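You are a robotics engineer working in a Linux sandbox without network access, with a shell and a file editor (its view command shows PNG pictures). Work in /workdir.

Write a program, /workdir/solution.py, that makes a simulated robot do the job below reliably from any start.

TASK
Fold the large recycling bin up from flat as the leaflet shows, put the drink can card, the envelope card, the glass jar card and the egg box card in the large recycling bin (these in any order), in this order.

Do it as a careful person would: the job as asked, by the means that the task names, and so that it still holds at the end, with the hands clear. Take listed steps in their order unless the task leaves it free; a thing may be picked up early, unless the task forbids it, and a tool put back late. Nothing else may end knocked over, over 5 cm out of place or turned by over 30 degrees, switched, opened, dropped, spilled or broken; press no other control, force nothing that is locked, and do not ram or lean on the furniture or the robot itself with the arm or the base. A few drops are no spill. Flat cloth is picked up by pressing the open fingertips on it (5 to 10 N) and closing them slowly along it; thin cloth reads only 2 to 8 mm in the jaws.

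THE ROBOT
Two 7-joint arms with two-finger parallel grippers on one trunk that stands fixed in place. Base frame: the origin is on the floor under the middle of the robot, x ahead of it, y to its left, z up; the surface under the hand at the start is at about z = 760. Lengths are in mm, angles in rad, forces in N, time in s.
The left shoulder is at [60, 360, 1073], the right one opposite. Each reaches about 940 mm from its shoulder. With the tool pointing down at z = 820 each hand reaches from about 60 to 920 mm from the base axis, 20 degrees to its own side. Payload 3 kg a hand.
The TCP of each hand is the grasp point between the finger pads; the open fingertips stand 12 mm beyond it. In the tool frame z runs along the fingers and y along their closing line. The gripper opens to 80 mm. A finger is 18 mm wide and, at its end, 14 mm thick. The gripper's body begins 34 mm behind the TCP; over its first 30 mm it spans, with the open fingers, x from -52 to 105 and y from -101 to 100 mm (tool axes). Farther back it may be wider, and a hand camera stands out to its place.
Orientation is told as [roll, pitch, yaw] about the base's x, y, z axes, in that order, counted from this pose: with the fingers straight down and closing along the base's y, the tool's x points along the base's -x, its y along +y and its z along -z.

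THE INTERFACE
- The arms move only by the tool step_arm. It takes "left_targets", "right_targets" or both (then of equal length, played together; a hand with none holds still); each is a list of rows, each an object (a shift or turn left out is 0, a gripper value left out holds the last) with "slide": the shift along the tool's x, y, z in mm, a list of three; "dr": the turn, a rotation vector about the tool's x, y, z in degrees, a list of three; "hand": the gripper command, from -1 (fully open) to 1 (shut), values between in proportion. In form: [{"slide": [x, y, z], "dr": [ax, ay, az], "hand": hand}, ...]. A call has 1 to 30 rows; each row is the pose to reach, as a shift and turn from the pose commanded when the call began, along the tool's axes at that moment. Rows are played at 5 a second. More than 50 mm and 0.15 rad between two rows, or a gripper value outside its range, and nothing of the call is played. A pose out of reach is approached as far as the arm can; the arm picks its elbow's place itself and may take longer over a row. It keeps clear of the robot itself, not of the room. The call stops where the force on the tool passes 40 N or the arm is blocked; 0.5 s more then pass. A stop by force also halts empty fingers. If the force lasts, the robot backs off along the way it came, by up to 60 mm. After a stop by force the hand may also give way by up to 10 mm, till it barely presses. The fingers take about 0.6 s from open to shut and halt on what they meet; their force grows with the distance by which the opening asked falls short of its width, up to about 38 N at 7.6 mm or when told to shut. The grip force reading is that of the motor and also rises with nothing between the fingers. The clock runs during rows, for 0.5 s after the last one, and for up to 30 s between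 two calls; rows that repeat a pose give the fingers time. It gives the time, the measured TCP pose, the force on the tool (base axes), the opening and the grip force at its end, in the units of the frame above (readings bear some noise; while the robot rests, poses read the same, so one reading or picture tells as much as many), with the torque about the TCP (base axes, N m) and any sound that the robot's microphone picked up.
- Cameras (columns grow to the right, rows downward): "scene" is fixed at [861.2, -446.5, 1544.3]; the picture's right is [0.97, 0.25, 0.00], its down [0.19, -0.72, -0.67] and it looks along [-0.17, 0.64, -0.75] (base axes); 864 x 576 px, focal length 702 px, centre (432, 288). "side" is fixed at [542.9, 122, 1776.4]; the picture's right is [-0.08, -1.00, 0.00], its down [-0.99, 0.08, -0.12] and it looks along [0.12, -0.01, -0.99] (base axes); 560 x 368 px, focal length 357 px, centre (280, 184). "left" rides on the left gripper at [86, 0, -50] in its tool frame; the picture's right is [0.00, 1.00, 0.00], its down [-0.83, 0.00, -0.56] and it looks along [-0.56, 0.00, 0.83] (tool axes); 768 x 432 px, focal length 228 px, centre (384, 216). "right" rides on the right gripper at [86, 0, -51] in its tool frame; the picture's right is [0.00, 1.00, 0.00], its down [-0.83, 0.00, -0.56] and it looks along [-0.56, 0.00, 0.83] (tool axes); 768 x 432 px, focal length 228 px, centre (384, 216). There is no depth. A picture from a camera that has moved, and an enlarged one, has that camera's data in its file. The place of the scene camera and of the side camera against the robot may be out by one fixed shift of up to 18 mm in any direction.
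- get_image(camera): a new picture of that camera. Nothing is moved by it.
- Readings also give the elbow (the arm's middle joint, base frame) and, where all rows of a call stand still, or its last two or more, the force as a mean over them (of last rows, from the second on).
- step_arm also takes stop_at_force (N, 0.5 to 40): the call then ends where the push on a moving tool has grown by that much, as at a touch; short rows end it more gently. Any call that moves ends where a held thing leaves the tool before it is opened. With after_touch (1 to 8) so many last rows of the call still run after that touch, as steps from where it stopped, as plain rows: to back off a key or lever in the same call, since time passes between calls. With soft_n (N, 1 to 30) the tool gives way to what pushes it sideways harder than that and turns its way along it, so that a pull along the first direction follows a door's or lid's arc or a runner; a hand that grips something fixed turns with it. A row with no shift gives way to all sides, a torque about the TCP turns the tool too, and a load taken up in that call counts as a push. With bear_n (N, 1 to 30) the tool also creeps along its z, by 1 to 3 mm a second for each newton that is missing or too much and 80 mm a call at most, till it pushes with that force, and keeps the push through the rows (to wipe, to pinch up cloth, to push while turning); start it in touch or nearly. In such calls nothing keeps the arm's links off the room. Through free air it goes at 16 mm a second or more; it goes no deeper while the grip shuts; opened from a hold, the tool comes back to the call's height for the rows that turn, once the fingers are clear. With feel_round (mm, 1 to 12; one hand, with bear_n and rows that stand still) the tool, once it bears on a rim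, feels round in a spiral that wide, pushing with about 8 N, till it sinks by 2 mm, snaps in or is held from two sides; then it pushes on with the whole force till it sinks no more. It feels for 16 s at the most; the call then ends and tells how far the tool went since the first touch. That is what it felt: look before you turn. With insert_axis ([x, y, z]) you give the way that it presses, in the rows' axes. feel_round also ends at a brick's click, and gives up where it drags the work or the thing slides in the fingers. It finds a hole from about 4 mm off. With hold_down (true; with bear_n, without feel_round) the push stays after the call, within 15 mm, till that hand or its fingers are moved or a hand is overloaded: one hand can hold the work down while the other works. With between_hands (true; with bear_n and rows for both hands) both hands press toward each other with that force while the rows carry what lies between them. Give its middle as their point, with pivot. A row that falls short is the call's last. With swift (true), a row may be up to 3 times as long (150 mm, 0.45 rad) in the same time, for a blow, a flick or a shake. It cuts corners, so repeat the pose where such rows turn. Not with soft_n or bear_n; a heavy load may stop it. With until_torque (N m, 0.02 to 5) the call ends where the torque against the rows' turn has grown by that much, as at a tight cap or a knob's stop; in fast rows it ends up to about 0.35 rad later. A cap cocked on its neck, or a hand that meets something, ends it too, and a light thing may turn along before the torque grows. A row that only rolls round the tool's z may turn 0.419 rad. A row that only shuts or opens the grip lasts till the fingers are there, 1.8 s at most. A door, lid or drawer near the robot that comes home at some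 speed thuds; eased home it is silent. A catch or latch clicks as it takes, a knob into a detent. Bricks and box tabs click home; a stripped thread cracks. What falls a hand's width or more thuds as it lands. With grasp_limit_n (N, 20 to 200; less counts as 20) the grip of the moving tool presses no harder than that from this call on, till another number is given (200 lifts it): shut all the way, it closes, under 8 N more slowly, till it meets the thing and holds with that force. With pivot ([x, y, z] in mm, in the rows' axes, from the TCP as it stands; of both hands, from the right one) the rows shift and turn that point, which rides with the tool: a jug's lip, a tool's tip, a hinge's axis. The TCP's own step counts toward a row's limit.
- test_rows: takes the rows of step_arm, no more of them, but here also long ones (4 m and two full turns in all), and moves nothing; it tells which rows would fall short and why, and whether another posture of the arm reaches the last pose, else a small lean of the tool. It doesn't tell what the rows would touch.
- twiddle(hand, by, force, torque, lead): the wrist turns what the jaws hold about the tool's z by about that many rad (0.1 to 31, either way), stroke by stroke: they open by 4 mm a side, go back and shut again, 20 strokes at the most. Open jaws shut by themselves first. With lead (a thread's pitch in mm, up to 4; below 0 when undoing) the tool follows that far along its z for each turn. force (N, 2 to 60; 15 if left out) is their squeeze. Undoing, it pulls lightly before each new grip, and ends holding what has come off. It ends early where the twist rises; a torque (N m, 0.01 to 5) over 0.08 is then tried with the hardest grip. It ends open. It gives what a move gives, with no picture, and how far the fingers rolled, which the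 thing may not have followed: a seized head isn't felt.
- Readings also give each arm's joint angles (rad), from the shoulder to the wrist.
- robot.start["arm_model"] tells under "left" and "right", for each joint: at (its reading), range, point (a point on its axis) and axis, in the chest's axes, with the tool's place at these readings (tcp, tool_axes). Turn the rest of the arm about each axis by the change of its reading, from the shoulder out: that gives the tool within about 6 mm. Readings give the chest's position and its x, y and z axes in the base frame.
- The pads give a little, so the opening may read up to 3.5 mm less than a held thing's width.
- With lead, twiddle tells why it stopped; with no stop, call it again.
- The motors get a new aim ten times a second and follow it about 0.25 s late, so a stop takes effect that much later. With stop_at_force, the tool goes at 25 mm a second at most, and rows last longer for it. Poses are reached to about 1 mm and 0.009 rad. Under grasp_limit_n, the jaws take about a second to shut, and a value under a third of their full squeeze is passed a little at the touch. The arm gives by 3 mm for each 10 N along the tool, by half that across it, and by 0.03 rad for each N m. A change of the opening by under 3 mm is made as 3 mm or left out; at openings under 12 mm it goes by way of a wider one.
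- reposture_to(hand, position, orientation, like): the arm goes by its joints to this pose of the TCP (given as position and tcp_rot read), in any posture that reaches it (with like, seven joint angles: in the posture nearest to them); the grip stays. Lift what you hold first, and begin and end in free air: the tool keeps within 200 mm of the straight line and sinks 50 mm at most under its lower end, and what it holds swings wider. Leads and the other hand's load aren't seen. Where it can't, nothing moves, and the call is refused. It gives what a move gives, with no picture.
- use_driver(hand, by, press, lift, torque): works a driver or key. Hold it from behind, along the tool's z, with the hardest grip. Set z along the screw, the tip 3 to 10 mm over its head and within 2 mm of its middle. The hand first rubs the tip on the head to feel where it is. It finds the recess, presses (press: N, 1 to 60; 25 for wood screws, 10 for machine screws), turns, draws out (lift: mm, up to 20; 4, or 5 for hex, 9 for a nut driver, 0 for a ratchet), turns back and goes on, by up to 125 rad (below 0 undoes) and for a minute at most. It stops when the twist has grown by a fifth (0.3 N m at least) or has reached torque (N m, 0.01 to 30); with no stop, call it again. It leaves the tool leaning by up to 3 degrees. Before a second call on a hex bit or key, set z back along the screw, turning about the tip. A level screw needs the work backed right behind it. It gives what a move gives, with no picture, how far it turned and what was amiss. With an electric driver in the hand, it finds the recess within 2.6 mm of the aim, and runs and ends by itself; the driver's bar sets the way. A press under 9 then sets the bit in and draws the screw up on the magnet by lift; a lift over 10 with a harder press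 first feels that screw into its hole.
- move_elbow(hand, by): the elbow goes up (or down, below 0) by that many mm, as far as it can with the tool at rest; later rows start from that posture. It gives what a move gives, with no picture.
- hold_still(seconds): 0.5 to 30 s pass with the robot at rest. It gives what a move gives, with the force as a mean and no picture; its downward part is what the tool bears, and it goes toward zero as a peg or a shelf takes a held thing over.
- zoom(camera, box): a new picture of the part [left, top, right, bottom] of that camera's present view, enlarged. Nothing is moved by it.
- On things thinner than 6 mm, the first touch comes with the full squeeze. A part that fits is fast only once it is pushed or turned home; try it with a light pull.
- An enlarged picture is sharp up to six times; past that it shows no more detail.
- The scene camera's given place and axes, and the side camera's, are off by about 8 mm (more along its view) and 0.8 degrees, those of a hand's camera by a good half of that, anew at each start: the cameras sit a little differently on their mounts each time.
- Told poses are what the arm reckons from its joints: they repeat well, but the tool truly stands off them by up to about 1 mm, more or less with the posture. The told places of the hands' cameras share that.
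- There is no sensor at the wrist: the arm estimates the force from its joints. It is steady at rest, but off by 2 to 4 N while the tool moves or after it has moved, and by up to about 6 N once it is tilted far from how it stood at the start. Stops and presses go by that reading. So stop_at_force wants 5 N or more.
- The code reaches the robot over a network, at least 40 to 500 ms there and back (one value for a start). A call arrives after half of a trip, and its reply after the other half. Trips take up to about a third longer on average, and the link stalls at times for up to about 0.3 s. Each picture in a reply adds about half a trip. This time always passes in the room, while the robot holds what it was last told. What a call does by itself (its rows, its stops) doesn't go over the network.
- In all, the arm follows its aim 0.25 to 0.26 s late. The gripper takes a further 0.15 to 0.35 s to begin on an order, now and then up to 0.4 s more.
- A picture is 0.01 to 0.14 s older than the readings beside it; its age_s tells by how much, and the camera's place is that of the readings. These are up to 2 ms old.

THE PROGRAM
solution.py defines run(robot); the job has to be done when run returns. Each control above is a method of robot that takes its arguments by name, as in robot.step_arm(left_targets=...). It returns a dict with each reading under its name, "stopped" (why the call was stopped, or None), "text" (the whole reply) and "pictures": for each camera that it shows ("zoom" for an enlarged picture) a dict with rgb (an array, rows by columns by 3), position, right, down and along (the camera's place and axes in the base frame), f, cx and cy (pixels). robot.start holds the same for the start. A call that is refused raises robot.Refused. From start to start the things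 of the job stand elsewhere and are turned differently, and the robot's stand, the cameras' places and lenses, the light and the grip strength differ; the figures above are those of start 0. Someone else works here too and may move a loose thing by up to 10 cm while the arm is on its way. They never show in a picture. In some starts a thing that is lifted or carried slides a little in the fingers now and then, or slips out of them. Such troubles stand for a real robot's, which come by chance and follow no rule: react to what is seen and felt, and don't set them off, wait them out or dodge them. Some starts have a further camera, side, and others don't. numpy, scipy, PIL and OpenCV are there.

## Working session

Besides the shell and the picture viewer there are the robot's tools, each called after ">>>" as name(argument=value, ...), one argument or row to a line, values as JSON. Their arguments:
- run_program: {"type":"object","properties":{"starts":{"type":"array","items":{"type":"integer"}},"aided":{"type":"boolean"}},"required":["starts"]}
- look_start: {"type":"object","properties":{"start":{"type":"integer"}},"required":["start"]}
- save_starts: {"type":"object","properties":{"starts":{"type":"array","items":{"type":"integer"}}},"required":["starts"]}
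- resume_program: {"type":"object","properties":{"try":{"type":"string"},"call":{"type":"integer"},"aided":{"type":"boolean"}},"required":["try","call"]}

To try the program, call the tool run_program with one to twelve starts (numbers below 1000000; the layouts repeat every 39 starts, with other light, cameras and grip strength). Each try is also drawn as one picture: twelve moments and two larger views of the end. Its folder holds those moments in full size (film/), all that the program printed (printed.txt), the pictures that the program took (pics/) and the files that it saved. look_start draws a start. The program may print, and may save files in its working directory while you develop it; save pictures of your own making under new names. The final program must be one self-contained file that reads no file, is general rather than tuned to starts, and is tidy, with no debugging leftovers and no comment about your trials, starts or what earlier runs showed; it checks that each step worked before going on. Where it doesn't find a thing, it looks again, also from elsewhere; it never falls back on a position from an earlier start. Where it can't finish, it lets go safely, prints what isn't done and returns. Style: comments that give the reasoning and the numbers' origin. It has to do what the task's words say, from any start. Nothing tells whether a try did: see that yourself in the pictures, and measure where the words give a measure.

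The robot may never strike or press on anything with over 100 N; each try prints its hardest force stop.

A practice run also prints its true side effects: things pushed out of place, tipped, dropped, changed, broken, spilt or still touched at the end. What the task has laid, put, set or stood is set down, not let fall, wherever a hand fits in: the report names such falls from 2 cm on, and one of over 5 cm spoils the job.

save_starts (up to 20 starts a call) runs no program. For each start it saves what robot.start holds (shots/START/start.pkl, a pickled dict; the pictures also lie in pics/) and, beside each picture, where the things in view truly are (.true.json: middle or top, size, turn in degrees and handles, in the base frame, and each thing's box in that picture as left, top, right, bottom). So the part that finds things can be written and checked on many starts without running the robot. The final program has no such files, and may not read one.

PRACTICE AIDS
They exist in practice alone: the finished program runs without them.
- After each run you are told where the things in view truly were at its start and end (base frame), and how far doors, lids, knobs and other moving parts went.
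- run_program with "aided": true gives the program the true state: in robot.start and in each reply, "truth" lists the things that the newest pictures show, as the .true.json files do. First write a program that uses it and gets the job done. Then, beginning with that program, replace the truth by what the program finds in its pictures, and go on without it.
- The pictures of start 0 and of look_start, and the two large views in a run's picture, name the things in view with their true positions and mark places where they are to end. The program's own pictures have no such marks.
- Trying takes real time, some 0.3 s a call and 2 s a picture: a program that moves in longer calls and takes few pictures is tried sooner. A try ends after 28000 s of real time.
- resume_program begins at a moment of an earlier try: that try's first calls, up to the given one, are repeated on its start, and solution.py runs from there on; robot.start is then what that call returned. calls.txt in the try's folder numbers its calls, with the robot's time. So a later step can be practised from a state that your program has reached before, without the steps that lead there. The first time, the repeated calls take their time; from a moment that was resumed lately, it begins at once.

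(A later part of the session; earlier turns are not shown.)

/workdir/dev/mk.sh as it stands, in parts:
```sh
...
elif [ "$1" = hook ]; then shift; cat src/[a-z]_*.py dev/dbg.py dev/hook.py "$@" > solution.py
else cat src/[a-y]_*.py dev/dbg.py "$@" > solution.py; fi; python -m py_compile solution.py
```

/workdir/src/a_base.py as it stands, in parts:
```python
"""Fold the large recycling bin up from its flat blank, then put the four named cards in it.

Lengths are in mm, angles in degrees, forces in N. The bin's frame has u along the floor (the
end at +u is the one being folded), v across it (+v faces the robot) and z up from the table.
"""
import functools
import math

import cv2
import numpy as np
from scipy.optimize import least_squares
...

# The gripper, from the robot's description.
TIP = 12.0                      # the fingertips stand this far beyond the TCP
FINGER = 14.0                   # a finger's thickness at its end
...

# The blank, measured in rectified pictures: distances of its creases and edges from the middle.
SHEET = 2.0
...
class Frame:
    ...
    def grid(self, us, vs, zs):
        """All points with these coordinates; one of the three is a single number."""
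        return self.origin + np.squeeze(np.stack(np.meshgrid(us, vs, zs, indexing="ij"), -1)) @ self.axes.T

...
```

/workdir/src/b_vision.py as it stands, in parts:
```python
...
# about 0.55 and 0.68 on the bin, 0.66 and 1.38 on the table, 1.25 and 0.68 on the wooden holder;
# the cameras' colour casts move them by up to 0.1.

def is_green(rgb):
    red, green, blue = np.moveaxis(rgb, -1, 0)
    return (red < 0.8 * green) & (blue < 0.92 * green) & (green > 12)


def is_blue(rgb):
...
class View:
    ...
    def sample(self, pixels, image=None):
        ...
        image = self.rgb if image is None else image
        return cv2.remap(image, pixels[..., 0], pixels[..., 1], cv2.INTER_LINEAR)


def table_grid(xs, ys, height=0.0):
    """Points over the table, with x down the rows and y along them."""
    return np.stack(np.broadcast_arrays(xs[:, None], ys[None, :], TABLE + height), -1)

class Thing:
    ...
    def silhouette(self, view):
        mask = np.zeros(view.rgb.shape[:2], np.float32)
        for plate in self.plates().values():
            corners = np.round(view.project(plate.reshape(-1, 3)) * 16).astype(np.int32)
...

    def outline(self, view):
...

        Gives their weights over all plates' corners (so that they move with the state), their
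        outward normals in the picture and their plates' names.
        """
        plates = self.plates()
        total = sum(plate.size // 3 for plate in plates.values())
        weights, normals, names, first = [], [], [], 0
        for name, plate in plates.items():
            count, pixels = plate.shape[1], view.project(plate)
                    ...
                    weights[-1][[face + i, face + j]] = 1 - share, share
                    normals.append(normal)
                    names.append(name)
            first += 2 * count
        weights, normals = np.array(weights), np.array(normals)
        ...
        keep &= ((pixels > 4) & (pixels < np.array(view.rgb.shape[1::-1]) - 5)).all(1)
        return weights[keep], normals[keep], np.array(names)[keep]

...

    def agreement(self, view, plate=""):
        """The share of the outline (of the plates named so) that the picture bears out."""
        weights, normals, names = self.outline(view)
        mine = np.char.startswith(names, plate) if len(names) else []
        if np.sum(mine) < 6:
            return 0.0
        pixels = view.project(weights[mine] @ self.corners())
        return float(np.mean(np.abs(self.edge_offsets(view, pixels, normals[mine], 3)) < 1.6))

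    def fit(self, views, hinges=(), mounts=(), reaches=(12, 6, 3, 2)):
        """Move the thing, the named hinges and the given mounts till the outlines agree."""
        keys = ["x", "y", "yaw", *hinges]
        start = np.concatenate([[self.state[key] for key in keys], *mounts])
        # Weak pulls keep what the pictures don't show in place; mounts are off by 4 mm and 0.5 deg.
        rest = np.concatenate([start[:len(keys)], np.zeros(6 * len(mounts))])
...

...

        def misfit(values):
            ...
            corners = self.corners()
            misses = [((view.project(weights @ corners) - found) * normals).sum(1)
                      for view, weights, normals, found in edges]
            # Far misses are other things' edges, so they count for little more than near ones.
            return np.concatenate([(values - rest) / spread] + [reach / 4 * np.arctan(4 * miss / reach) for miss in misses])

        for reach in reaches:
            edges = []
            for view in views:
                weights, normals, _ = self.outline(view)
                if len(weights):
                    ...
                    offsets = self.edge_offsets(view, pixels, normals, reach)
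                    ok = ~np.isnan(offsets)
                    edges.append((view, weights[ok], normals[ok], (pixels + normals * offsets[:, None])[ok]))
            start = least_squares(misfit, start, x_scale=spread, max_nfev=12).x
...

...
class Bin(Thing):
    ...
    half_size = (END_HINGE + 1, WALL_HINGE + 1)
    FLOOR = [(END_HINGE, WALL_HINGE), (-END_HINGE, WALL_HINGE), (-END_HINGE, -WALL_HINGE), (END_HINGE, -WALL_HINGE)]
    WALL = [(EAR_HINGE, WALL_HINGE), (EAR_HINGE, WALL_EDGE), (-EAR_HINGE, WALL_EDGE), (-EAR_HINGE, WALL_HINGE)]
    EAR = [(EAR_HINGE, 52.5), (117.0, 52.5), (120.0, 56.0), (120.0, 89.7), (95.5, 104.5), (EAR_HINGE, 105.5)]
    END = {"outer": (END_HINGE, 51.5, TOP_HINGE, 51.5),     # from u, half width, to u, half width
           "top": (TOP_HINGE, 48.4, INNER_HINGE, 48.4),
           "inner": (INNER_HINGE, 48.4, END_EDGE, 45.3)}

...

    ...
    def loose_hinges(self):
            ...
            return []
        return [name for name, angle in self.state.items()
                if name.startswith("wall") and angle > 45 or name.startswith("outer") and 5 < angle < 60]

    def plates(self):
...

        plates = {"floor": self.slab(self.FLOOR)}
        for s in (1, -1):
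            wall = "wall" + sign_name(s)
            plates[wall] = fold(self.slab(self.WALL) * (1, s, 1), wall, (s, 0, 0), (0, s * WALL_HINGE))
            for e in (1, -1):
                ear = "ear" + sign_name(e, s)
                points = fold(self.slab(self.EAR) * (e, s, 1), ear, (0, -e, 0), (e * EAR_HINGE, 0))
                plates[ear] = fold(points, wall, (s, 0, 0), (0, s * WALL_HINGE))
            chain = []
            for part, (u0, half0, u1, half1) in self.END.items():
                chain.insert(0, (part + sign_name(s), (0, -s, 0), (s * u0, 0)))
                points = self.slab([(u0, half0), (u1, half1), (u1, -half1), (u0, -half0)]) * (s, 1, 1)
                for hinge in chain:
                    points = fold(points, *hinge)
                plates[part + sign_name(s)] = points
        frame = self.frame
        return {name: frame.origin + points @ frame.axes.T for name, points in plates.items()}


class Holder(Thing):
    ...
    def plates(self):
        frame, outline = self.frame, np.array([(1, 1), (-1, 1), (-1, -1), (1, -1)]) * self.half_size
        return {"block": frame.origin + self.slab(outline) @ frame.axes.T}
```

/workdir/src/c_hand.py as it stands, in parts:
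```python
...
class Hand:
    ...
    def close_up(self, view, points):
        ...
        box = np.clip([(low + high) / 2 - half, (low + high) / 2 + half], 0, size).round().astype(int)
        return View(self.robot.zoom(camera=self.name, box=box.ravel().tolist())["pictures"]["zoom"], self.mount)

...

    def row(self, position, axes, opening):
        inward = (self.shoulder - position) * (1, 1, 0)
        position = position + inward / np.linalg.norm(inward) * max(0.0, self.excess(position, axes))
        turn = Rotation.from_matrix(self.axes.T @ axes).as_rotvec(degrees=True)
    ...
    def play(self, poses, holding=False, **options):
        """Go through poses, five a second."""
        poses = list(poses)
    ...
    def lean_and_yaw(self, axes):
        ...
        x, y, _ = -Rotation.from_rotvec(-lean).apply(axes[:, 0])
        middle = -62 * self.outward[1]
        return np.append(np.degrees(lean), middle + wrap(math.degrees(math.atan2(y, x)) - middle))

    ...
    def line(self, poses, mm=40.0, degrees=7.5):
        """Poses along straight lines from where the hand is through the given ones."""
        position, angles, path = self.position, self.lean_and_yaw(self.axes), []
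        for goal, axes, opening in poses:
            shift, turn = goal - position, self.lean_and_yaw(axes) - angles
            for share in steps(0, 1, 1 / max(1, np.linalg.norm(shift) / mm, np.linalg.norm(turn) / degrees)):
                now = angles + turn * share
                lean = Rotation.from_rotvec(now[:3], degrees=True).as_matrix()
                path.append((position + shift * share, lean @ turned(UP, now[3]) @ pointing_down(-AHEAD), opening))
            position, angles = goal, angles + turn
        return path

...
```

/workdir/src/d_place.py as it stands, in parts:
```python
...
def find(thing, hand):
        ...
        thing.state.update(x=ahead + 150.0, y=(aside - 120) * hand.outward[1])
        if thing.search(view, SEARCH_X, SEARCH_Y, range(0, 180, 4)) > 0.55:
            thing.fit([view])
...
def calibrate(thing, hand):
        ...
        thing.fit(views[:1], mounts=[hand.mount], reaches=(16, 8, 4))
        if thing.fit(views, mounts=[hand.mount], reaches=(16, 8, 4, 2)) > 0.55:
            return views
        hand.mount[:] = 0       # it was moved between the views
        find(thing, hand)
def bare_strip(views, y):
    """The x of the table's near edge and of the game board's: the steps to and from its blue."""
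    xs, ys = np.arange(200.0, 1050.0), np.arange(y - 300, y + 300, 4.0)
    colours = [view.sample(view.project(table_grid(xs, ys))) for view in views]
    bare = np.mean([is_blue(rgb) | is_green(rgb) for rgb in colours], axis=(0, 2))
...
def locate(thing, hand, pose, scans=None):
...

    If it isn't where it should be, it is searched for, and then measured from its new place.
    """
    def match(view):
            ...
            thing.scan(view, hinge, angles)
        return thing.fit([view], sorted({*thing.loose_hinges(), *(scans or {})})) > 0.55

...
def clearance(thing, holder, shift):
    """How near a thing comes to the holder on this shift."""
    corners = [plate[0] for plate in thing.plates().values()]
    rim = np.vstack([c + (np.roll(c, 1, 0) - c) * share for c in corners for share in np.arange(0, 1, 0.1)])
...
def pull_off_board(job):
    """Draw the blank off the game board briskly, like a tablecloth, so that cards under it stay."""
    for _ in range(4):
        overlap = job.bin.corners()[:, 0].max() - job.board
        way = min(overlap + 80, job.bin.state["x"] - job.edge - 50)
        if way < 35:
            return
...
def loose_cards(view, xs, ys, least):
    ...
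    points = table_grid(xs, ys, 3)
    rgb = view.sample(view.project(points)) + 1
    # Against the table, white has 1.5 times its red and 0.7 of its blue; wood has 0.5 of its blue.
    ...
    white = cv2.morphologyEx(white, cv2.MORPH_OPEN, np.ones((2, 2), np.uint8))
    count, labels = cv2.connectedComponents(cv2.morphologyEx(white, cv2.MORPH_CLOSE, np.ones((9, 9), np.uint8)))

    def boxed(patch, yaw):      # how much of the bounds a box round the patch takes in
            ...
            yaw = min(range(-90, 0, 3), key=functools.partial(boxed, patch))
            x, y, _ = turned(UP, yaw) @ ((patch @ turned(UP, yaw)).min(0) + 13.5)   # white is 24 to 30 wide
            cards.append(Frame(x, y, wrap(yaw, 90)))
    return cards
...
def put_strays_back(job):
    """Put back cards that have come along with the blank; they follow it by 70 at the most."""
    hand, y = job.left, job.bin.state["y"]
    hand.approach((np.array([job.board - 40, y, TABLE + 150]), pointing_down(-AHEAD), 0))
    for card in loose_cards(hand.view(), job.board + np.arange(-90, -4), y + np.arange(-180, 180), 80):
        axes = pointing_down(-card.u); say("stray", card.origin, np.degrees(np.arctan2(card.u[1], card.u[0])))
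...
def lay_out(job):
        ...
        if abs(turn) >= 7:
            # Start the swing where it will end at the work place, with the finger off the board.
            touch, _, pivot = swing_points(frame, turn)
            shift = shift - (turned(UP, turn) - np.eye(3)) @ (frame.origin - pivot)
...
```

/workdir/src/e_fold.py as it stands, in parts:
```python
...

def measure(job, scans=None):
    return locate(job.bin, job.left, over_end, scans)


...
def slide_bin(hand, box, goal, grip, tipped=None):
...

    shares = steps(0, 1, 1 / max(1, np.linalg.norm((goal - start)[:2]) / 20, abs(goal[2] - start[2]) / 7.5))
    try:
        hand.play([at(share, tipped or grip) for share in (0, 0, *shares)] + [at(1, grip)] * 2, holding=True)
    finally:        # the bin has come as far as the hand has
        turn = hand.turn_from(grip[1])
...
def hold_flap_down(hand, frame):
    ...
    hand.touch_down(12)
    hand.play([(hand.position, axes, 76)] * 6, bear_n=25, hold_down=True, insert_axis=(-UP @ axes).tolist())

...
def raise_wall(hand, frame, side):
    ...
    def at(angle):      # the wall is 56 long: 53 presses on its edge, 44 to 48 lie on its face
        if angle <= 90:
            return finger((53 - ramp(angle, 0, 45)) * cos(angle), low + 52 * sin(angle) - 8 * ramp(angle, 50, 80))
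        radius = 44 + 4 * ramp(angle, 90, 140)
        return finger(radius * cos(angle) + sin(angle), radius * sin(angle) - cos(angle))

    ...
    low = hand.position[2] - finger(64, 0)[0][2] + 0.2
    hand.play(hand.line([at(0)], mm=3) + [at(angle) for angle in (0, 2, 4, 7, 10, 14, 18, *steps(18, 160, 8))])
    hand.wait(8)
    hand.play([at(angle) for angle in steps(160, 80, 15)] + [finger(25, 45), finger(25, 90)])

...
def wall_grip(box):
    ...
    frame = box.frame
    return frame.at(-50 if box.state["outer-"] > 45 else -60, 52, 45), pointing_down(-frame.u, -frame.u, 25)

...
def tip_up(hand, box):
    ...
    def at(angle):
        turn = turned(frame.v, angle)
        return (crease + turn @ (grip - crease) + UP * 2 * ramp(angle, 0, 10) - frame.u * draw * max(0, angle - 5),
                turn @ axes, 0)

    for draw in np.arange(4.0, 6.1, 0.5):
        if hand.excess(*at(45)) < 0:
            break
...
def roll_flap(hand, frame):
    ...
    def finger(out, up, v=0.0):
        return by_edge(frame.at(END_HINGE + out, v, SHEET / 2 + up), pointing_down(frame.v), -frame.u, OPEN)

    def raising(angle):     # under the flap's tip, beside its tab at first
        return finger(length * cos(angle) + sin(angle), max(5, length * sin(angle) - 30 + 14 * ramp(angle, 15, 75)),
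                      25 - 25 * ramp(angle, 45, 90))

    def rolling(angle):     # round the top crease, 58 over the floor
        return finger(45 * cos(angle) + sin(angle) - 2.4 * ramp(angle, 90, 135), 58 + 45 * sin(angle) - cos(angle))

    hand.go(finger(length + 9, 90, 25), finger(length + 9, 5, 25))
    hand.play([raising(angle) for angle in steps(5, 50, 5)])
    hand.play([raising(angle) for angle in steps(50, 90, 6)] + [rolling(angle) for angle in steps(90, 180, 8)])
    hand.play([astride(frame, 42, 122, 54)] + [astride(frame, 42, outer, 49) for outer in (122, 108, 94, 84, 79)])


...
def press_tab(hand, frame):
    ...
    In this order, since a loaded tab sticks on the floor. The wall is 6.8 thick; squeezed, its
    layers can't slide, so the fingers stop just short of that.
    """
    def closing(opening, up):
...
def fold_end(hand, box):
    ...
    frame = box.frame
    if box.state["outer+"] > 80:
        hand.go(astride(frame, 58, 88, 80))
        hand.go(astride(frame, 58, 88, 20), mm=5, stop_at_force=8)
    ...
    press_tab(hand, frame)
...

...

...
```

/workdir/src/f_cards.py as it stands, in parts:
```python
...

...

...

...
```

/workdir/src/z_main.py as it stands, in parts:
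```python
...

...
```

```bash
cd /workdir && cp solution.py dev/before_tidy.py && python - <<'E'
def sub(p,a,b):
    p='src/'+p; s=open(p).read(); assert s.count(a)==1,(p,a,s.count(a)); open(p,'w').write(s.replace(a,b))
sub('a_base.py','''"""Fold the large recycling bin up from its flat blank, then put the four named cards in it.

Lengths are in mm, angles in degrees, forces in N. The bin's frame has u along the floor (the
end at +u is the one being folded), v across it (+v faces the robot) and z up from the table.
"""''','''"""Fold the large recycling bin up from its flat blank, then put the four named cards in it.

As on the leaflet, the long walls go up first. At each end their ears are then turned in, and the
end flap is rolled over the ears till its tab clicks into the floor. Everything is found with the
hands' cameras, by fitting the outline of a model, and every step is checked by eye, grip or ear.

Lengths are in mm, angles in degrees, forces in N. The bin's frame has u along the floor (the
end at +u is the one being folded), v across it (+v faces the robot) and z up from the table.
Sizes of things were measured in rectified pictures, those of the robot are from its description.
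"""''')
sub('a_base.py','''# The gripper, from the robot's description.
''','''# The gripper.
''')
sub('a_base.py','''# The blank, measured in rectified pictures: distances of its creases and edges from the middle.''','''# The blank: its thickness, and the distances of its creases and edges from its middle.''')
sub('a_base.py','''        return self.origin + np.squeeze(np.stack(np.meshgrid(us, vs, zs, indexing="ij"), -1)) @ self.axes.T''','''        points = np.stack(np.meshgrid(us, vs, zs, indexing="ij"), -1)
        return self.origin + np.squeeze(points) @ self.axes.T''')

b='b_vision.py'
sub(b,'''            misses = [((view.project(weights @ corners) - found) * normals).sum(1)
                      for view, weights, normals, found in edges]
            # Far misses are other things' edges, so they count for little more than near ones.
            return np.concatenate([(values - rest) / spread] + [reach / 4 * np.arctan(4 * miss / reach) for miss in misses])
''','''            misses = [((view.project(weights @ corners) - found) * normals).sum(1)
                      for view, weights, normals, found in edges]
            # Far misses are other things' edges, so they count for little more than near ones.
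            capped = [reach / 4 * np.arctan(4 * miss / reach) for miss in misses]
            return np.concatenate([(values - rest) / spread] + capped)
''')
sub(b,'''                    ok = ~np.isnan(offsets)
                    edges.append((view, weights[ok], normals[ok], (pixels + normals * offsets[:, None])[ok]))''','''                    found, ok = pixels + normals * offsets[:, None], ~np.isnan(offsets)
                    edges.append((view, weights[ok], normals[ok], found[ok]))''')
sub(b,'''        """Move the thing, the named hinges and the given mounts till the outlines agree."""''','''        """Move the thing, the named hinges and the given mounts till the outlines agree.

        Edges are sought within ever smaller reaches (pixels). Gives the worst view's agreement.
        """''')
sub(b,'''    def agreement(self, view, plate=""):
        """The share of the outline (of the plates named so) that the picture bears out."""
        weights, normals, names = self.outline(view)
        mine = np.char.startswith(names, plate) if len(names) else []
        if np.sum(mine) < 6:
            return 0.0
        pixels = view.project(weights[mine] @ self.corners())
        return float(np.mean(np.abs(self.edge_offsets(view, pixels, normals[mine], 3)) < 1.6))''','''    def agreement(self, view):
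        """The share of the outline that the picture bears out."""
        weights, normals = self.outline(view)
        if len(weights) < 6:
            return 0.0
        pixels = view.project(weights @ self.corners())
        return float(np.mean(np.abs(self.edge_offsets(view, pixels, normals, 3)) < 1.6))''')
sub(b,'''        Gives their weights over all plates' corners (so that they move with the state), their
        outward normals in the picture and their plates' names.
        """
        plates = self.plates()
        total = sum(plate.size // 3 for plate in plates.values())
        weights, normals, names, first = [], [], [], 0
        for name, plate in plates.items():''','''        Gives their weights over all plates' corners (so that they move with the state) and their
        outward normals in the picture.
        """
        plates = self.plates()
        total = sum(plate.size // 3 for plate in plates)
        weights, normals, first = [], [], 0
        for plate in plates:''')
sub(b,'''                    normals.append(normal)
                    names.append(name)
''','''                    normals.append(normal)
''')
sub(b,'''        return weights[keep], normals[keep], np.array(names)[keep]''','''        return weights[keep], normals[keep]''')
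sub(b,'''weights, normals, _ = self.outline(view)''','''weights, normals = self.outline(view)''')
s=open('src/'+b).read().replace('self.plates().values()','self.plates()'); open('src/'+b,'w').write(s)
sub(b,'''        plates = {"floor": self.slab(self.FLOOR)}
        for s in (1, -1):
            wall = "wall" + sign_name(s)
            plates[wall] = fold(self.slab(self.WALL) * (1, s, 1), wall, (s, 0, 0), (0, s * WALL_HINGE))
            for e in (1, -1):
                ear = "ear" + sign_name(e, s)
                points = fold(self.slab(self.EAR) * (e, s, 1), ear, (0, -e, 0), (e * EAR_HINGE, 0))
                plates[ear] = fold(points, wall, (s, 0, 0), (0, s * WALL_HINGE))
            chain = []
            for part, (u0, half0, u1, half1) in self.END.items():
                chain.insert(0, (part + sign_name(s), (0, -s, 0), (s * u0, 0)))
                points = self.slab([(u0, half0), (u1, half1), (u1, -half1), (u0, -half0)]) * (s, 1, 1)
                for hinge in chain:
                    points = fold(points, *hinge)
                plates[part + sign_name(s)] = points
        frame = self.frame
        return {name: frame.origin + points @ frame.axes.T for name, points in plates.items()}''','''        plates = [self.slab(CORNERS * (END_HINGE, WALL_HINGE))]
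        for s in (1, -1):
            wall = "wall" + sign_name(s), (s, 0, 0), (0, s * WALL_HINGE)
            plates.append(fold(self.slab(self.WALL) * (1, s, 1), *wall))
            for e in (1, -1):
                ear = "ear" + sign_name(e, s), (0, -e, 0), (e * EAR_HINGE, 0)
                plates.append(fold(fold(self.slab(self.EAR) * (e, s, 1), *ear), *wall))
            chain = []
            for part, (u0, half0, u1, half1) in self.END.items():
                chain.insert(0, (part + sign_name(s), (0, -s, 0), (s * u0, 0)))
                points = self.slab([(u0, half0), (u1, half1), (u1, -half1), (u0, -half0)]) * (s, 1, 1)
                for hinge in chain:
                    points = fold(points, *hinge)
                plates.append(points)
        frame = self.frame
        return [frame.origin + points @ frame.axes.T for points in plates]''')
sub(b,'''    FLOOR = [(END_HINGE, WALL_HINGE), (-END_HINGE, WALL_HINGE), (-END_HINGE, -WALL_HINGE), (END_HINGE, -WALL_HINGE)]
    WALL = [(EAR_HINGE, WALL_HINGE), (EAR_HINGE, WALL_EDGE), (-EAR_HINGE, WALL_EDGE), (-EAR_HINGE, WALL_HINGE)]
    EAR = [(EAR_HINGE, 52.5), (117.0, 52.5), (120.0, 56.0), (120.0, 89.7), (95.5, 104.5), (EAR_HINGE, 105.5)]
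''','''    WALL = [(EAR_HINGE, WALL_HINGE), (EAR_HINGE, WALL_EDGE),
            (-EAR_HINGE, WALL_EDGE), (-EAR_HINGE, WALL_HINGE)]
    EAR = [(EAR_HINGE, 52.5), (117.0, 52.5), (120.0, 56.0),
           (120.0, 89.7), (95.5, 104.5), (EAR_HINGE, 105.5)]
''')
sub(b,'''        frame, outline = self.frame, np.array([(1, 1), (-1, 1), (-1, -1), (1, -1)]) * self.half_size
        return {"block": frame.origin + self.slab(outline) @ frame.axes.T}''','''        frame = self.frame
        return [frame.origin + self.slab(CORNERS * self.half_size) @ frame.axes.T]''')
sub(b,'''# the cameras' colour casts move them by up to 0.1.

''','''# the cameras' colour casts move them by up to 0.1.

AGREES = 0.55       # a model in the right place matches 0.7 of its outline or more
CORNERS = np.array([(1, 1), (-1, 1), (-1, -1), (1, -1)])


''')
sub(b,'''        return [name for name, angle in self.state.items()
                if name.startswith("wall") and angle > 45 or name.startswith("outer") and 5 < angle < 60]''','''        return [name for name, angle in self.state.items()
                if (name.startswith("wall") and angle > 45) or (name.startswith("outer") and 5 < angle < 60)]''')

c='c_hand.py'
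sub(c,'''        position, angles, path = self.position, self.lean_and_yaw(self.axes), []
        for goal, axes, opening in poses:
            shift, turn = goal - position, self.lean_and_yaw(axes) - angles
            for share in steps(0, 1, 1 / max(1, np.linalg.norm(shift) / mm, np.linalg.norm(turn) / degrees)):
                now = angles + turn * share
                lean = Rotation.from_rotvec(now[:3], degrees=True).as_matrix()
                path.append((position + shift * share, lean @ turned(UP, now[3]) @ pointing_down(-AHEAD), opening))
''','''        position, angles, path = self.position, self.lean_and_yaw(self.axes), []
        for goal, axes, opening in poses:
            shift, turn = goal - position, self.lean_and_yaw(axes) - angles
            rows = max(1, np.linalg.norm(shift) / mm, np.linalg.norm(turn) / degrees)
            for share in steps(0, 1, 1 / rows):
                *lean, yaw = angles + turn * share
                now = Rotation.from_rotvec(lean, degrees=True).as_matrix() @ turned(UP, yaw)
                path.append((position + shift * share, now @ pointing_down(-AHEAD), opening))
''')
sub(c,'''        middle = -62 * self.outward[1]
''','''        middle = -62 * self.outward[1]      # the yaw at the middle of the last joint's range
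''')
sub(c,'''    def row(self, position, axes, opening):
''','''    def row(self, position, axes, opening):
        """A pose as a row of step_arm, drawn in toward the shoulder if it is out of reach."""
''')
sub(c,'''        """Go through poses, five a second."""''','''        """Go through poses, five a second; raise Halted if the hand doesn't get through."""''')
sub(c,'''        return View(self.robot.zoom(camera=self.name, box=box.ravel().tolist())["pictures"]["zoom"], self.mount)''','''        reply = self.robot.zoom(camera=self.name, box=box.ravel().tolist())
        return View(reply["pictures"]["zoom"], self.mount)''')

d='d_place.py'
s=open('src/'+d).read().replace('thing.plates().values()','thing.plates()'); open('src/'+d,'w').write(s)
sub(d,'''        if thing.search(view, SEARCH_X, SEARCH_Y, range(0, 180, 4)) > 0.55:''','''        if thing.search(view, SEARCH_X, SEARCH_Y, range(0, 180, 4)) > AGREES:''')
sub(d,'''reaches=(16, 8, 4, 2)) > 0.55:''','''reaches=(16, 8, 4, 2)) > AGREES:''')
sub(d,'''*(scans or {})})) > 0.55''','''*(scans or {})})) > AGREES''')
sub(d,'''        hand.mount[:] = 0       # it was moved between the views''','''        hand.mount[:] = 0       # the thing may have been moved between the views''')
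sub(d,'''    xs, ys = np.arange(200.0, 1050.0), np.arange(y - 300, y + 300, 4.0)
''','''    xs, ys = np.arange(200.0, 1050.0), np.arange(y - 300, y + 300, 4.0)     # the strip is over 250 deep
''')
sub(d,'''    If it isn't where it should be, it is searched for, and then measured from its new place.''','''    If it isn't where it should be, it is searched for and measured again over its new place;
    if it doesn't show at all, the hand looks from higher up.''')
sub(d,'''    """Draw the blank off the game board briskly, like a tablecloth, so that cards under it stay."""
''','''    """Draw the blank off the game board briskly, like a tablecloth, so that cards under it stay.

    It is drawn 80 clear of the board, as long as its middle stays 50 from the table's edge.
    """
''')
sub(d,'''            x, y, _ = turned(UP, yaw) @ ((patch @ turned(UP, yaw)).min(0) + 13.5)   # white is 24 to 30 wide
''','''            corner = (patch @ turned(UP, yaw)).min(0)
            x, y, _ = turned(UP, yaw) @ (corner + 13.5)     # the white of a card is 24 to 30 wide
''')
sub(d,'''    count, labels = cv2.connectedComponents(cv2.morphologyEx(white, cv2.MORPH_CLOSE, np.ones((9, 9), np.uint8)))
''','''    white = cv2.morphologyEx(white, cv2.MORPH_CLOSE, np.ones((9, 9), np.uint8))     # over the card's picture
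    count, labels = cv2.connectedComponents(white)
''')
sub(d,'''    """Put back cards that have come along with the blank; they follow it by 70 at the most."""''','''    """Put back cards that have come along with the blank.

    They follow it by 70 at the most, so taking them 32 back leaves each within 40 of its place.
    """''')
sub(d,'''    for card in loose_cards(hand.view(), job.board + np.arange(-90, -4), y + np.arange(-180, 180), 80):''','''    xs, ys = job.board + np.arange(-90, -4), y + np.arange(-180, 180)
    for card in loose_cards(hand.view(), xs, ys, 80):''')
sub(d,'''            # Start the swing where it will end at the work place, with the finger off the board.
''','''            # Start the swing where it will end at the work place, with the finger 45 off the board
            # and within reach (x up to 850), and with the flaps (235 with a margin) off the holder.
''')

e='e_fold.py'
sub(e,'''        if angle <= 90:
            return finger((53 - ramp(angle, 0, 45)) * cos(angle), low + 52 * sin(angle) - 8 * ramp(angle, 50, 80))
''','''        if angle <= 90:
            return finger((53 - ramp(angle, 0, 45)) * cos(angle),
                          low + 52 * sin(angle) - 8 * ramp(angle, 50, 80))
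''')
sub(e,'''    hand.play(hand.line([at(0)], mm=3) + [at(angle) for angle in (0, 2, 4, 7, 10, 14, 18, *steps(18, 160, 8))])
    hand.wait(8)
''','''    angles = (0, 2, 4, 7, 10, 14, 18, *steps(18, 160, 8))       # slowly at first, so the edge doesn't slip
    hand.play(hand.line([at(0)], mm=3) + [at(angle) for angle in angles])
    hand.wait(8)
''')
sub(e,'''        turn = turned(frame.v, angle)
        return (crease + turn @ (grip - crease) + UP * 2 * ramp(angle, 0, 10) - frame.u * draw * max(0, angle - 5),
                turn @ axes, 0)

    for draw in np.arange(4.0, 6.1, 0.5):
''','''        turn = turned(frame.v, angle)
        shift = UP * 2 * ramp(angle, 0, 10) - frame.u * draw * max(0, angle - 5)
        return crease + turn @ (grip - crease) + shift, turn @ axes, 0

    for draw in np.arange(4.0, 6.1, 0.5):       # mm for each degree
''')
sub(e,'''        return by_edge(frame.at(END_HINGE + out, v, SHEET / 2 + up), pointing_down(frame.v), -frame.u, OPEN)

    def raising(angle):     # under the flap's tip, beside its tab at first
        return finger(length * cos(angle) + sin(angle), max(5, length * sin(angle) - 30 + 14 * ramp(angle, 15, 75)),
                      25 - 25 * ramp(angle, 45, 90))

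    def rolling(angle):     # round the top crease, 58 over the floor
        return finger(45 * cos(angle) + sin(angle) - 2.4 * ramp(angle, 90, 135), 58 + 45 * sin(angle) - cos(angle))

    hand.go(finger(length + 9, 90, 25), finger(length + 9, 5, 25))
    hand.play([raising(angle) for angle in steps(5, 50, 5)])
    hand.play([raising(angle) for angle in steps(50, 90, 6)] + [rolling(angle) for angle in steps(90, 180, 8)])
    hand.play([astride(frame, 42, 122, 54)] + [astride(frame, 42, outer, 49) for outer in (122, 108, 94, 84, 79)])
''','''        point = frame.at(END_HINGE + out, v, SHEET / 2 + up)
        return by_edge(point, pointing_down(frame.v), -frame.u, OPEN)

    def raising(angle):     # 16 to 30 under the flap's tip, beside its tab at first
        return finger(length * cos(angle) + sin(angle),
                      max(5, length * sin(angle) - 30 + 14 * ramp(angle, 15, 75)),
                      25 - 25 * ramp(angle, 45, 90))

    def rolling(angle):     # 45 out along the inner wall, round the top crease, 58 over the floor
        return finger(45 * cos(angle) + sin(angle) - 2.4 * ramp(angle, 90, 135),
                      58 + 45 * sin(angle) - cos(angle))

    hand.go(finger(length + 9, 90, 25), finger(length + 9, 5, 25))
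    hand.play([raising(angle) for angle in steps(5, 50, 5)])
    hand.play([raising(angle) for angle in steps(50, 90, 6)]
              + [rolling(angle) for angle in steps(90, 180, 8)])
    # The inner finger keeps the flap level while the outer one closes in behind the outer wall.
    hand.play([astride(frame, 42, 122, 54)]
              + [astride(frame, 42, outer, 49) for outer in (122, 108, 94, 84, 79)])
''')
sub(e,'''        hand.play([astride(frame, inner, 79, up) for inner, up in ((43, 44), (43, 39), (43, 34), (46, 28), (50, 22))])
''','''        # The inner finger pushes the inner wall down, then back against the ears.
        way_down = (43, 44), (43, 39), (43, 34), (46, 28), (50, 22)
        hand.play([astride(frame, inner, 79, up) for inner, up in way_down])
''')
sub(e,'''    layers can't slide, so the fingers stop just short of that.
''','''    layers can't slide, so the fingers stop just short of that. The palm, 46 above the fingertips,
    meets the wall when they are 13 over the table. Opening and shutting shake a stuck tab loose.
''')
sub(e,'''    if box.state["outer+"] > 80:
        hand.go(astride''','''    if box.state["outer+"] > 80:        # in place, but not locked
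        hand.go(astride''')
sub(e,'''    shares = steps(0, 1, 1 / max(1, np.linalg.norm((goal - start)[:2]) / 20, abs(goal[2] - start[2]) / 7.5))
    try:
        hand.play([at(share, tipped or grip) for share in (0, 0, *shares)] + [at(1, grip)] * 2, holding=True)
''','''    rows = max(1, np.linalg.norm((goal - start)[:2]) / 20, abs(goal[2] - start[2]) / 7.5)
    way = [at(share, tipped or grip) for share in (0, 0, *steps(0, 1, 1 / rows))]
    try:
        hand.play(way + [at(1, grip)] * 2, holding=True)
''')
sub(e,'''    hand.play([(hand.position, axes, 76)] * 6, bear_n=25, hold_down=True, insert_axis=(-UP @ axes).tolist())''','''    hand.play([(hand.position, axes, 76)] * 6,      # 25 N leaves a margin to the arm's stop at 40
              bear_n=25, hold_down=True, insert_axis=(-UP @ axes).tolist())''')
sub(e,'''    return frame.at(-50 if box.state["outer-"] > 45 else -60, 52, 45), pointing_down(-frame.u, -frame.u, 25)''','''    u = -50 if box.state["outer-"] > 45 else -60
    return frame.at(u, WALL_HINGE + SHEET / 2, 45), pointing_down(-frame.u, -frame.u, 25)''')
sub(e,'''    hinges = ("outer+", "top+", "inner+")
''','''    hinges = ("outer+", "top+", "inner+")       # their angles when locked, and when sprung back
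''')
sub(e,'''    box.state["ear+-"] = 65.0
''','''    box.state["ear+-"] = 65.0       # where it springs back to
''')
sub(e,'''            box.state["outer+"] = 16.0
''','''            box.state["outer+"] = 16.0      # where it springs back to
''')
sub(e,'''def fold_ears(job):
''','''def fold_ears(job):
    """Turn in both ears of the end at +u."""
''')
sub(e,'''def fold_bin(job):
''','''def fold_bin(job):
    """The walls, one end, a half turn of the bin, and the other end."""
''')
sub(e,'''def measure(job, scans=None):
''','''def measure(job, scans=None):
    """Measure the bin with the left hand's camera, from over the end that is being folded."""
''')

f='f_cards.py'
sub(f,'''        face = view.sample(view.project(frame.grid(u + np.arange(-19, 19, 0.5), v + 1.5, np.arange(18, 44, 0.5))))
        red, green, blue = np.moveaxis((face + 1) / wood, -1, 0)''','''        face = frame.grid(u + np.arange(-19, 19, 0.5), v + 1.5, np.arange(18, 44, 0.5))
        red, green, blue = np.moveaxis((view.colours(face) + 1) / wood, -1, 0)''')
sub(f,'''    wood = np.median(view.sample(view.project(frame.grid(np.arange(-80, 80), np.arange(38, 45), 18))), (0, 1))''','''    wood = np.median(view.colours(frame.grid(np.arange(-80, 80), np.arange(38, 45), 18)), (0, 1))''')
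sub(f,'''view.sample(view.project(job.bin.frame.grid(np.arange(-66, 67), np.arange(-46, 47), 4)))''','''view.colours(job.bin.frame.grid(np.arange(-66, 67), np.arange(-46, 47), 4))''')
sub(e,'''view.sample(view.project(box.frame.grid(np.arange(92, 108), np.arange(-30, 31), 0)))''','''view.colours(box.frame.grid(np.arange(92, 108), np.arange(-30, 31), 0))''')
sub(d,'''view.sample(view.project(table_grid(xs, ys)))''','''view.colours(table_grid(xs, ys))''')
sub(d,'''view.sample(view.project(points))''','''view.colours(points)''')
sub(b,'''view.sample(view.project(table_grid(xs, ys)))''','''view.colours(table_grid(xs, ys))''')
sub(b,'''        return cv2.remap(image, pixels[..., 0], pixels[..., 1], cv2.INTER_LINEAR)
''','''        return cv2.remap(image, pixels[..., 0], pixels[..., 1], cv2.INTER_LINEAR)

    def colours(self, points):
        """The picture at a 2-d array of points in the room."""
        return self.sample(self.project(points))
''')
sub(f,'''    goal = np.array([job.edge + 64, box.place[1], 90])
    while shortfall(job.right, goal) > -8 and clearance(box, job.holder, Frame(*goal).origin - box.frame.origin) > 22:
        goal[1] -= 4
''','''    goal = np.array([job.edge + 64, box.place[1], 90])      # the near wall 12 inside the table's edge
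    while (shortfall(job.right, goal) > -8
           and clearance(box, job.holder, Frame(*goal).origin - box.frame.origin) > 22):
        goal[1] -= 4
''')
sub(f,'''        for card in loose_cards(view, np.arange(job.edge + 4, job.board - 55), y + np.arange(-150, 150), 250):''','''        xs, ys = np.arange(job.edge + 4, job.board - 55), y + np.arange(-150, 150)
        for card in loose_cards(view, xs, ys, 250):''')
sub(f,'''def fill_bin(job):
''','''def fill_bin(job):
    """Put the four cards in the bin, with the right hand alone."""
''')
sub(f,'''def lift_card(hand):
''','''def lift_card(hand):
    """Lift to the carrying height, slowly while in the slot; tell whether a card has come along."""
''')
sub('z_main.py','''def survey(job):
''','''def survey(job):
    """Find the holder, the blank, and the strip of bare table on which it can be folded."""
''')
import glob
for p in sorted(glob.glob('src/[a-y]_*.py')):
    s=open(p).read().rstrip('\n')+'\n\n\n'; open(p,'w').write(s)
E
dev/mk.sh; awk 'length>108{print FNR": "$0}' solution.py; awk 'NF==0{n++; if(n>2) print "3 blanks at "FNR; next} {n=0}' solution.py; wc -l solution.py
python - <<'E'
# the vision gives the same numbers before and after the tidying
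import json,numpy as np
from PIL import Image
def load(p):
    j=json.load(open(p+'.json')); j['rgb']=np.array(Image.open(p+'.png').convert('RGB')); return j
import glob
f=sorted(glob.glob('/workdir/runs/081_start7832/pics/*_left.json'))[0][:-5]
for src in ('dev/before_tidy.py','solution.py'):
    g={}; exec(open('/workdir/'+src).read(),g); b=g['Bin'](); v=g['View'](load(f),np.zeros(6)); b.state.update(x=630,y=180)
    print(b.search(v,g['SEARCH_X'],g['SEARCH_Y'],range(0,180,4)),b.fit([v]),b.place)
    b.state.update({k:30.0+i for i,k in enumerate(b.state) if i>2}); print(b.corners().sum(0),b.agreement(v))
    h=g['Hand'](None,'left',{'left_position':[500,200,900],'left_tcp_rot':[0.1,0.2,0.3]}); l=h.line([(np.array([600,100,800.]),g['pointing_down'](g['LEFT'],g['AHEAD'],10),3)]); print(len(l),l[4][1].ravel()[:4])
E
```

```text
367:                 if (name.startswith("wall") and angle > 45) or (name.startswith("outer") and 5 < angle < 60)]
717:     white = cv2.morphologyEx(white, cv2.MORPH_CLOSE, np.ones((9, 9), np.uint8))     # over the card's picture
1306:     return max(hand.excess(frame.at(u, v, 32), pointing_down(-frame.v)) for u in (-26, 26) for v in (-18, 18))
1423 solution.py
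0.9433645606040955 0.8053097345132744 [699.21684442 209.47575268  82.74248108]
[83810.68324726 25303.93246451 94855.23991401] 0.02654867256637168
15 [-0.92532567  0.31993227 -0.20350861  0.32182087]
0.9433645606040955 0.8053097345132744 [699.21684442 209.47575268  82.74248108]
[83810.68324726 25303.93246451 94855.23991401] 0.02654867256637168
15 [-0.92532567  0.31993227 -0.20350861  0.32182087]
```

```bash
cd /workdir && python - <<'E'
def sub(p,a,b):
    p='src/'+p; s=open(p).read(); assert s.count(a)==1,(p,a,s.count(a)); open(p,'w').write(s.replace(a,b))
sub('b_vision.py','''                if (name.startswith("wall") and angle > 45) or (name.startswith("outer") and 5 < angle < 60)]''','''                if (name[:-1] == "wall" and angle > 45) or (name[:-1] == "outer" and 5 < angle < 60)]''')
sub('d_place.py','''np.ones((9, 9), np.uint8))     # over the card's picture''','''np.ones((9, 9), np.uint8))     # over the print''')
sub('f_cards.py','''    frame = Frame(*place)
    return max(hand.excess(frame.at(u, v, 32), pointing_down(-frame.v)) for u in (-26, 26) for v in (-18, 18))''','''    frame = Frame(*place)
    return max(hand.excess(frame.at(u, v, 32), pointing_down(-frame.v)) for u, v in CORNERS * (26, 18))''')
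E
dev/mk.sh; awk 'length>108' solution.py | wc -l; grep -nE "say\(|\.log\(|print\(|open\(|truth|trial|start [0-9]" solution.py; sed -n '/------- cards/,$p' solution.py
```

```text
0
1413:        print(f"I had to stop: {trouble}.")
1421:        print("Not done: the bin isn't folded up, and no card is in it.")
1423:        print(f"Not done: {job.cards_left} of the four cards didn't get into the bin.")
# ------------------------------------------------------------------------------------- cards
# The cards are 30 x 30 x 3 and stand 11 to 41 over the table in the holder's slots. A card's border
# tells its kind of waste: the four that are named are the recyclable ones, bordered lime green.

SLOTS = [(u, 28.0) for u in (69.0, 23.0, -23.0, -69.0)] + [(u, -28.0) for u in (46.0, 0.0, -46.0)]
SPOTS = [(10.0, -18.0), (-10.0, -18.0), (10.0, 18.0), (-10.0, 18.0)]    # where the fingers fit in the bin
CARRY = 102.0       # the TCP's height at which a card's lower edge clears the bin's rim by 12


def facing_cards(frame):
    """The camera 130 in front of the holder, turned toward it as far as the wrist allows."""
    yaw = np.clip(77 + wrap(math.degrees(math.atan2(-frame.v[1], -frame.v[0])) - 77), -60, 215)
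    side = turned(UP, yaw) @ -AHEAD
    return frame.at(0, 130, 130) - 86 * side, pointing_down(side), OPEN


def redness(job):
    """For each slot, how little red there is in its card's border, against the wood of the holder.

    Lime reads 0.6 to 0.75, yellow 0.9, and the other borders and the cards' backs read 1 or more.
    """
    view = locate(job.holder, job.right, facing_cards)
    frame = job.holder.frame
    view = job.right.close_up(view, frame.grid((-95, 95), (-40, 40), (15, 45)).reshape(-1, 3))
    wood = np.median(view.colours(frame.grid(np.arange(-80, 80), np.arange(38, 45), 18)), (0, 1))
    readings = {}
    for u, v in SLOTS:
        face = frame.grid(u + np.arange(-19, 19, 0.5), v + 1.5, np.arange(18, 44, 0.5))
        red, green, blue = np.moveaxis((view.colours(face) + 1) / wood, -1, 0)
        readings[u, v] = np.percentile(np.where(blue < green, red / green, 2), 7)   # a border fills 20 %
    return readings


def wanted_slots(job):
    """Look at the holder from either side in turn till just four lime borders show."""
    for attempt in attempts(6, "I can't make out the four cards"):
        if attempt % 2 == 0:
            calibrate(job.holder, job.right)
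        readings = redness(job)
        fourth, fifth = sorted(readings.values())[3:5]
        if fourth < min(0.85, fifth - 0.06):
            return [slot for slot in SLOTS if readings[slot] <= fourth]
        job.holder.state["yaw"] += 180


def across(frame):
    """Tool axes for closing along a frame's v, with the camera on the side that the wrist likes."""
    return pointing_down(frame.u if frame.u @ LEFT < 0 else -frame.u)


def over_holder(frame):
    return frame.at(0, 0, 130) + 10 * across(frame)[:, 0], across(frame), OPEN


def lift_card(hand):
    """Lift to the carrying height, slowly while in the slot; tell whether a card has come along."""
    hand.approach(hand.shifted(UP * 12), mm=6)
    hand.approach(hand.shifted(UP * (TABLE + CARRY - hand.position[2])))
    return hand.holds


def take_from_slot(job, slot):
    """Pinch a standing card's upper 12 mm by its faces and lift it out; tell whether it came."""
    hand, holder = job.right, job.holder
    locate(holder, hand, over_holder)
    position, axes = holder.frame.at(*slot, 29 + TIP), across(holder.frame)
    if (hand.approach((position + UP * 40, axes, 26), (position + UP * 20, axes, 26))
            and hand.approach((position, axes, 26), mm=4, stop_at_force=8)):
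        hand.approach(*[(position, axes, 0)] * 4, grasp_limit_n=200)
        if not hand.holds:
            hand.approach(*[(position, axes, 26)] * 3)
    return lift_card(hand)


def dropped_card(job):
    """Look along the way from the holder to the bin for a card that has fallen on the table."""
    hand, box, holder = job.right, job.bin, job.holder
    for share in (0.5, 0.2, 0.8):
        x, y, _ = holder.place + share * (box.place - holder.place)
        hand.approach((np.array([x, y, TABLE + 170]), pointing_down(-AHEAD), OPEN))
        view = hand.view()
        xs, ys = np.arange(job.edge + 4, job.board - 55), y + np.arange(-150, 150)
        for card in loose_cards(view, xs, ys, 250):
            # What is in the holder or the bin shows as well; the line of sight tells it apart.
            sight = card.origin + np.linspace(0, 0.35, 8)[:, None] * (view.position - card.origin)
            if min(holder.distance(sight), box.distance(sight)) > 8 and card.origin[1] < box.state["y"]:
                return card
    return None


def take_dropped(job):
    """Pick a card that has slipped out of the fingers up again; tell whether it came."""
    hand, box, card = job.right, job.bin, dropped_card(job)
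    if card is None:
        return False
    if box.state["y"] < card.origin[1] + 195:       # the gripper's body comes lower than the bin's rim
        park(hand)
        move_by_end(job, 1, np.array([box.state["x"], card.origin[1] + 205, 90]))
        park(job.left)

    def room(axes):
        return job.holder.distance(card.origin + np.outer((-36, 36), axes[:, 1]))

    sides = [side if side @ LEFT < 0 else -side for side in (card.u, card.v)]
    take_by_edges(hand, card, max(map(pointing_down, sides), key=room))
    return lift_card(hand)


def shortfall(hand, place):
    """By how much a hand fails to reach the farthest spot in a bin at this place."""
    frame = Frame(*place)
    return max(hand.excess(frame.at(u, v, 32), pointing_down(-frame.v)) for u, v in CORNERS * (26, 18))


def bring_bin(job):
    """Slide the bin toward the holder with the left hand, till the right one reaches into it."""
    box = job.bin
    goal = np.array([job.edge + 64, box.place[1], 90])      # the near wall 12 inside the table's edge
    while (shortfall(job.right, goal) > -8
           and clearance(box, job.holder, Frame(*goal).origin - box.frame.origin) > 22):
        goal[1] -= 4
    park(job.right)
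    move_by_end(job, 1, goal)
    park(job.left)


def look_into_bin(job):
    """Measure the bin with the right hand's camera inside its walls; fetch it if it is too far."""
    def over_bin(frame):
        return frame.at(0, 46, 155), pointing_down(-frame.v), None

    for _ in range(2):
        if shortfall(job.right, job.bin.place) > 8:
            bring_bin(job)
        view = locate(job.bin, job.right, over_bin)
        if shortfall(job.right, job.bin.place) <= 8:
            break
    return view


def lay_in_bin(job, spot):
    """Stand the held card on the bin's floor and tip it over outward."""
    hand = job.right
    look_into_bin(job)
    frame, (u, v), opening = job.bin.frame, spot, max(26, hand.width + 7)
    if opening > 26:        # held flat, the card needs no tipping, but the fingers need more room
        u, v = 2.5 * u, 0.6 * v
    axes, outward = pointing_down(-frame.v), frame.u * np.sign(u) * (opening == 26)
    hand.approach((frame.at(u, v, CARRY), axes, None))
    if hand.holds and hand.approach((frame.at(u, v, 36 + TIP), axes, None)):
        hand.touch_down(19)     # deeper, the gripper's body would meet the rim
        hand.approach(*[hand.shifted(UP + outward * way, opening) for way in (0, 0, 0, 8, 12, 16, 16)])
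    hand.approach(hand.shifted(UP * 70))


def floor_covered(job):
    """The area that cards hide of the bin's dark floor: 900 for each, or 180 if it stands on edge."""
    view = look_into_bin(job)
    floor = view.colours(job.bin.frame.grid(np.arange(-66, 67), np.arange(-46, 47), 4))
    return np.sum(floor[..., 0] > np.median(floor[..., 1]))


def put_card(job, slot, spot):
    """Move a card from its slot to the bin; tell whether the bin's floor then shows one more."""
    hand, before = job.right, job.covered
    for _ in range(4):
        if hand.holds or take_from_slot(job, slot) or take_dropped(job):
            lay_in_bin(job, spot)
        if not hand.holds:
            job.covered = floor_covered(job)
            if job.covered > before + 120:
                return True
    if hand.holds:
        raise Trouble("I can't reach down into the bin")
    return False


def fill_bin(job):
    """Put the four cards in the bin, with the right hand alone."""
    if shortfall(job.right, job.bin.place) > -8:
        bring_bin(job)
    else:
        park(job.right)
        park(job.left)
    for slot, spot in zip(wanted_slots(job), SPOTS):
        job.cards_left -= put_card(job, slot, spot)


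# -------------------------------------------------------------------------------- the whole job

class Job:
    """The hands, the things and what is known of the table."""

    def __init__(self, robot):
        readings = dict(robot.start)
        self.left, self.right = Hand(robot, "left", readings), Hand(robot, "right", readings)
        self.bin, self.holder = Bin(), Holder()
        self.edge = self.board = None       # the x of the table's and of the game board's near edge
        self.covered = 0                    # how much of the bin's floor the cards hide
        self.folded, self.cards_left = False, len(SPOTS)


def survey(job):
    """Find the holder, the blank, and the strip of bare table on which it can be folded."""
    find(job.holder, job.right)
    find(job.bin, job.left)
    views = calibrate(job.bin, job.left)
    job.edge, job.board = bare_strip(views[1:], job.bin.state["y"])


def run(robot):
    job = Job(robot)
    try:
        survey(job)
        fold_bin(job)
        job.folded = True
        fill_bin(job)
    except (Trouble, robot.Refused) as trouble:
        print(f"I had to stop: {trouble}.")
        if job.folded and job.right.holds:
            job.right.touch_down(job.right.position[2] - TABLE - TIP)
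        for hand in (job.left, job.right):
            hand.let_go()
    for hand in (job.right, job.left):
        park(hand)
    if not job.folded:
        print("Not done: the bin isn't folded up, and no card is in it.")
    elif job.cards_left:
        print(f"Not done: {job.cards_left} of the four cards didn't get into the bin.")
```

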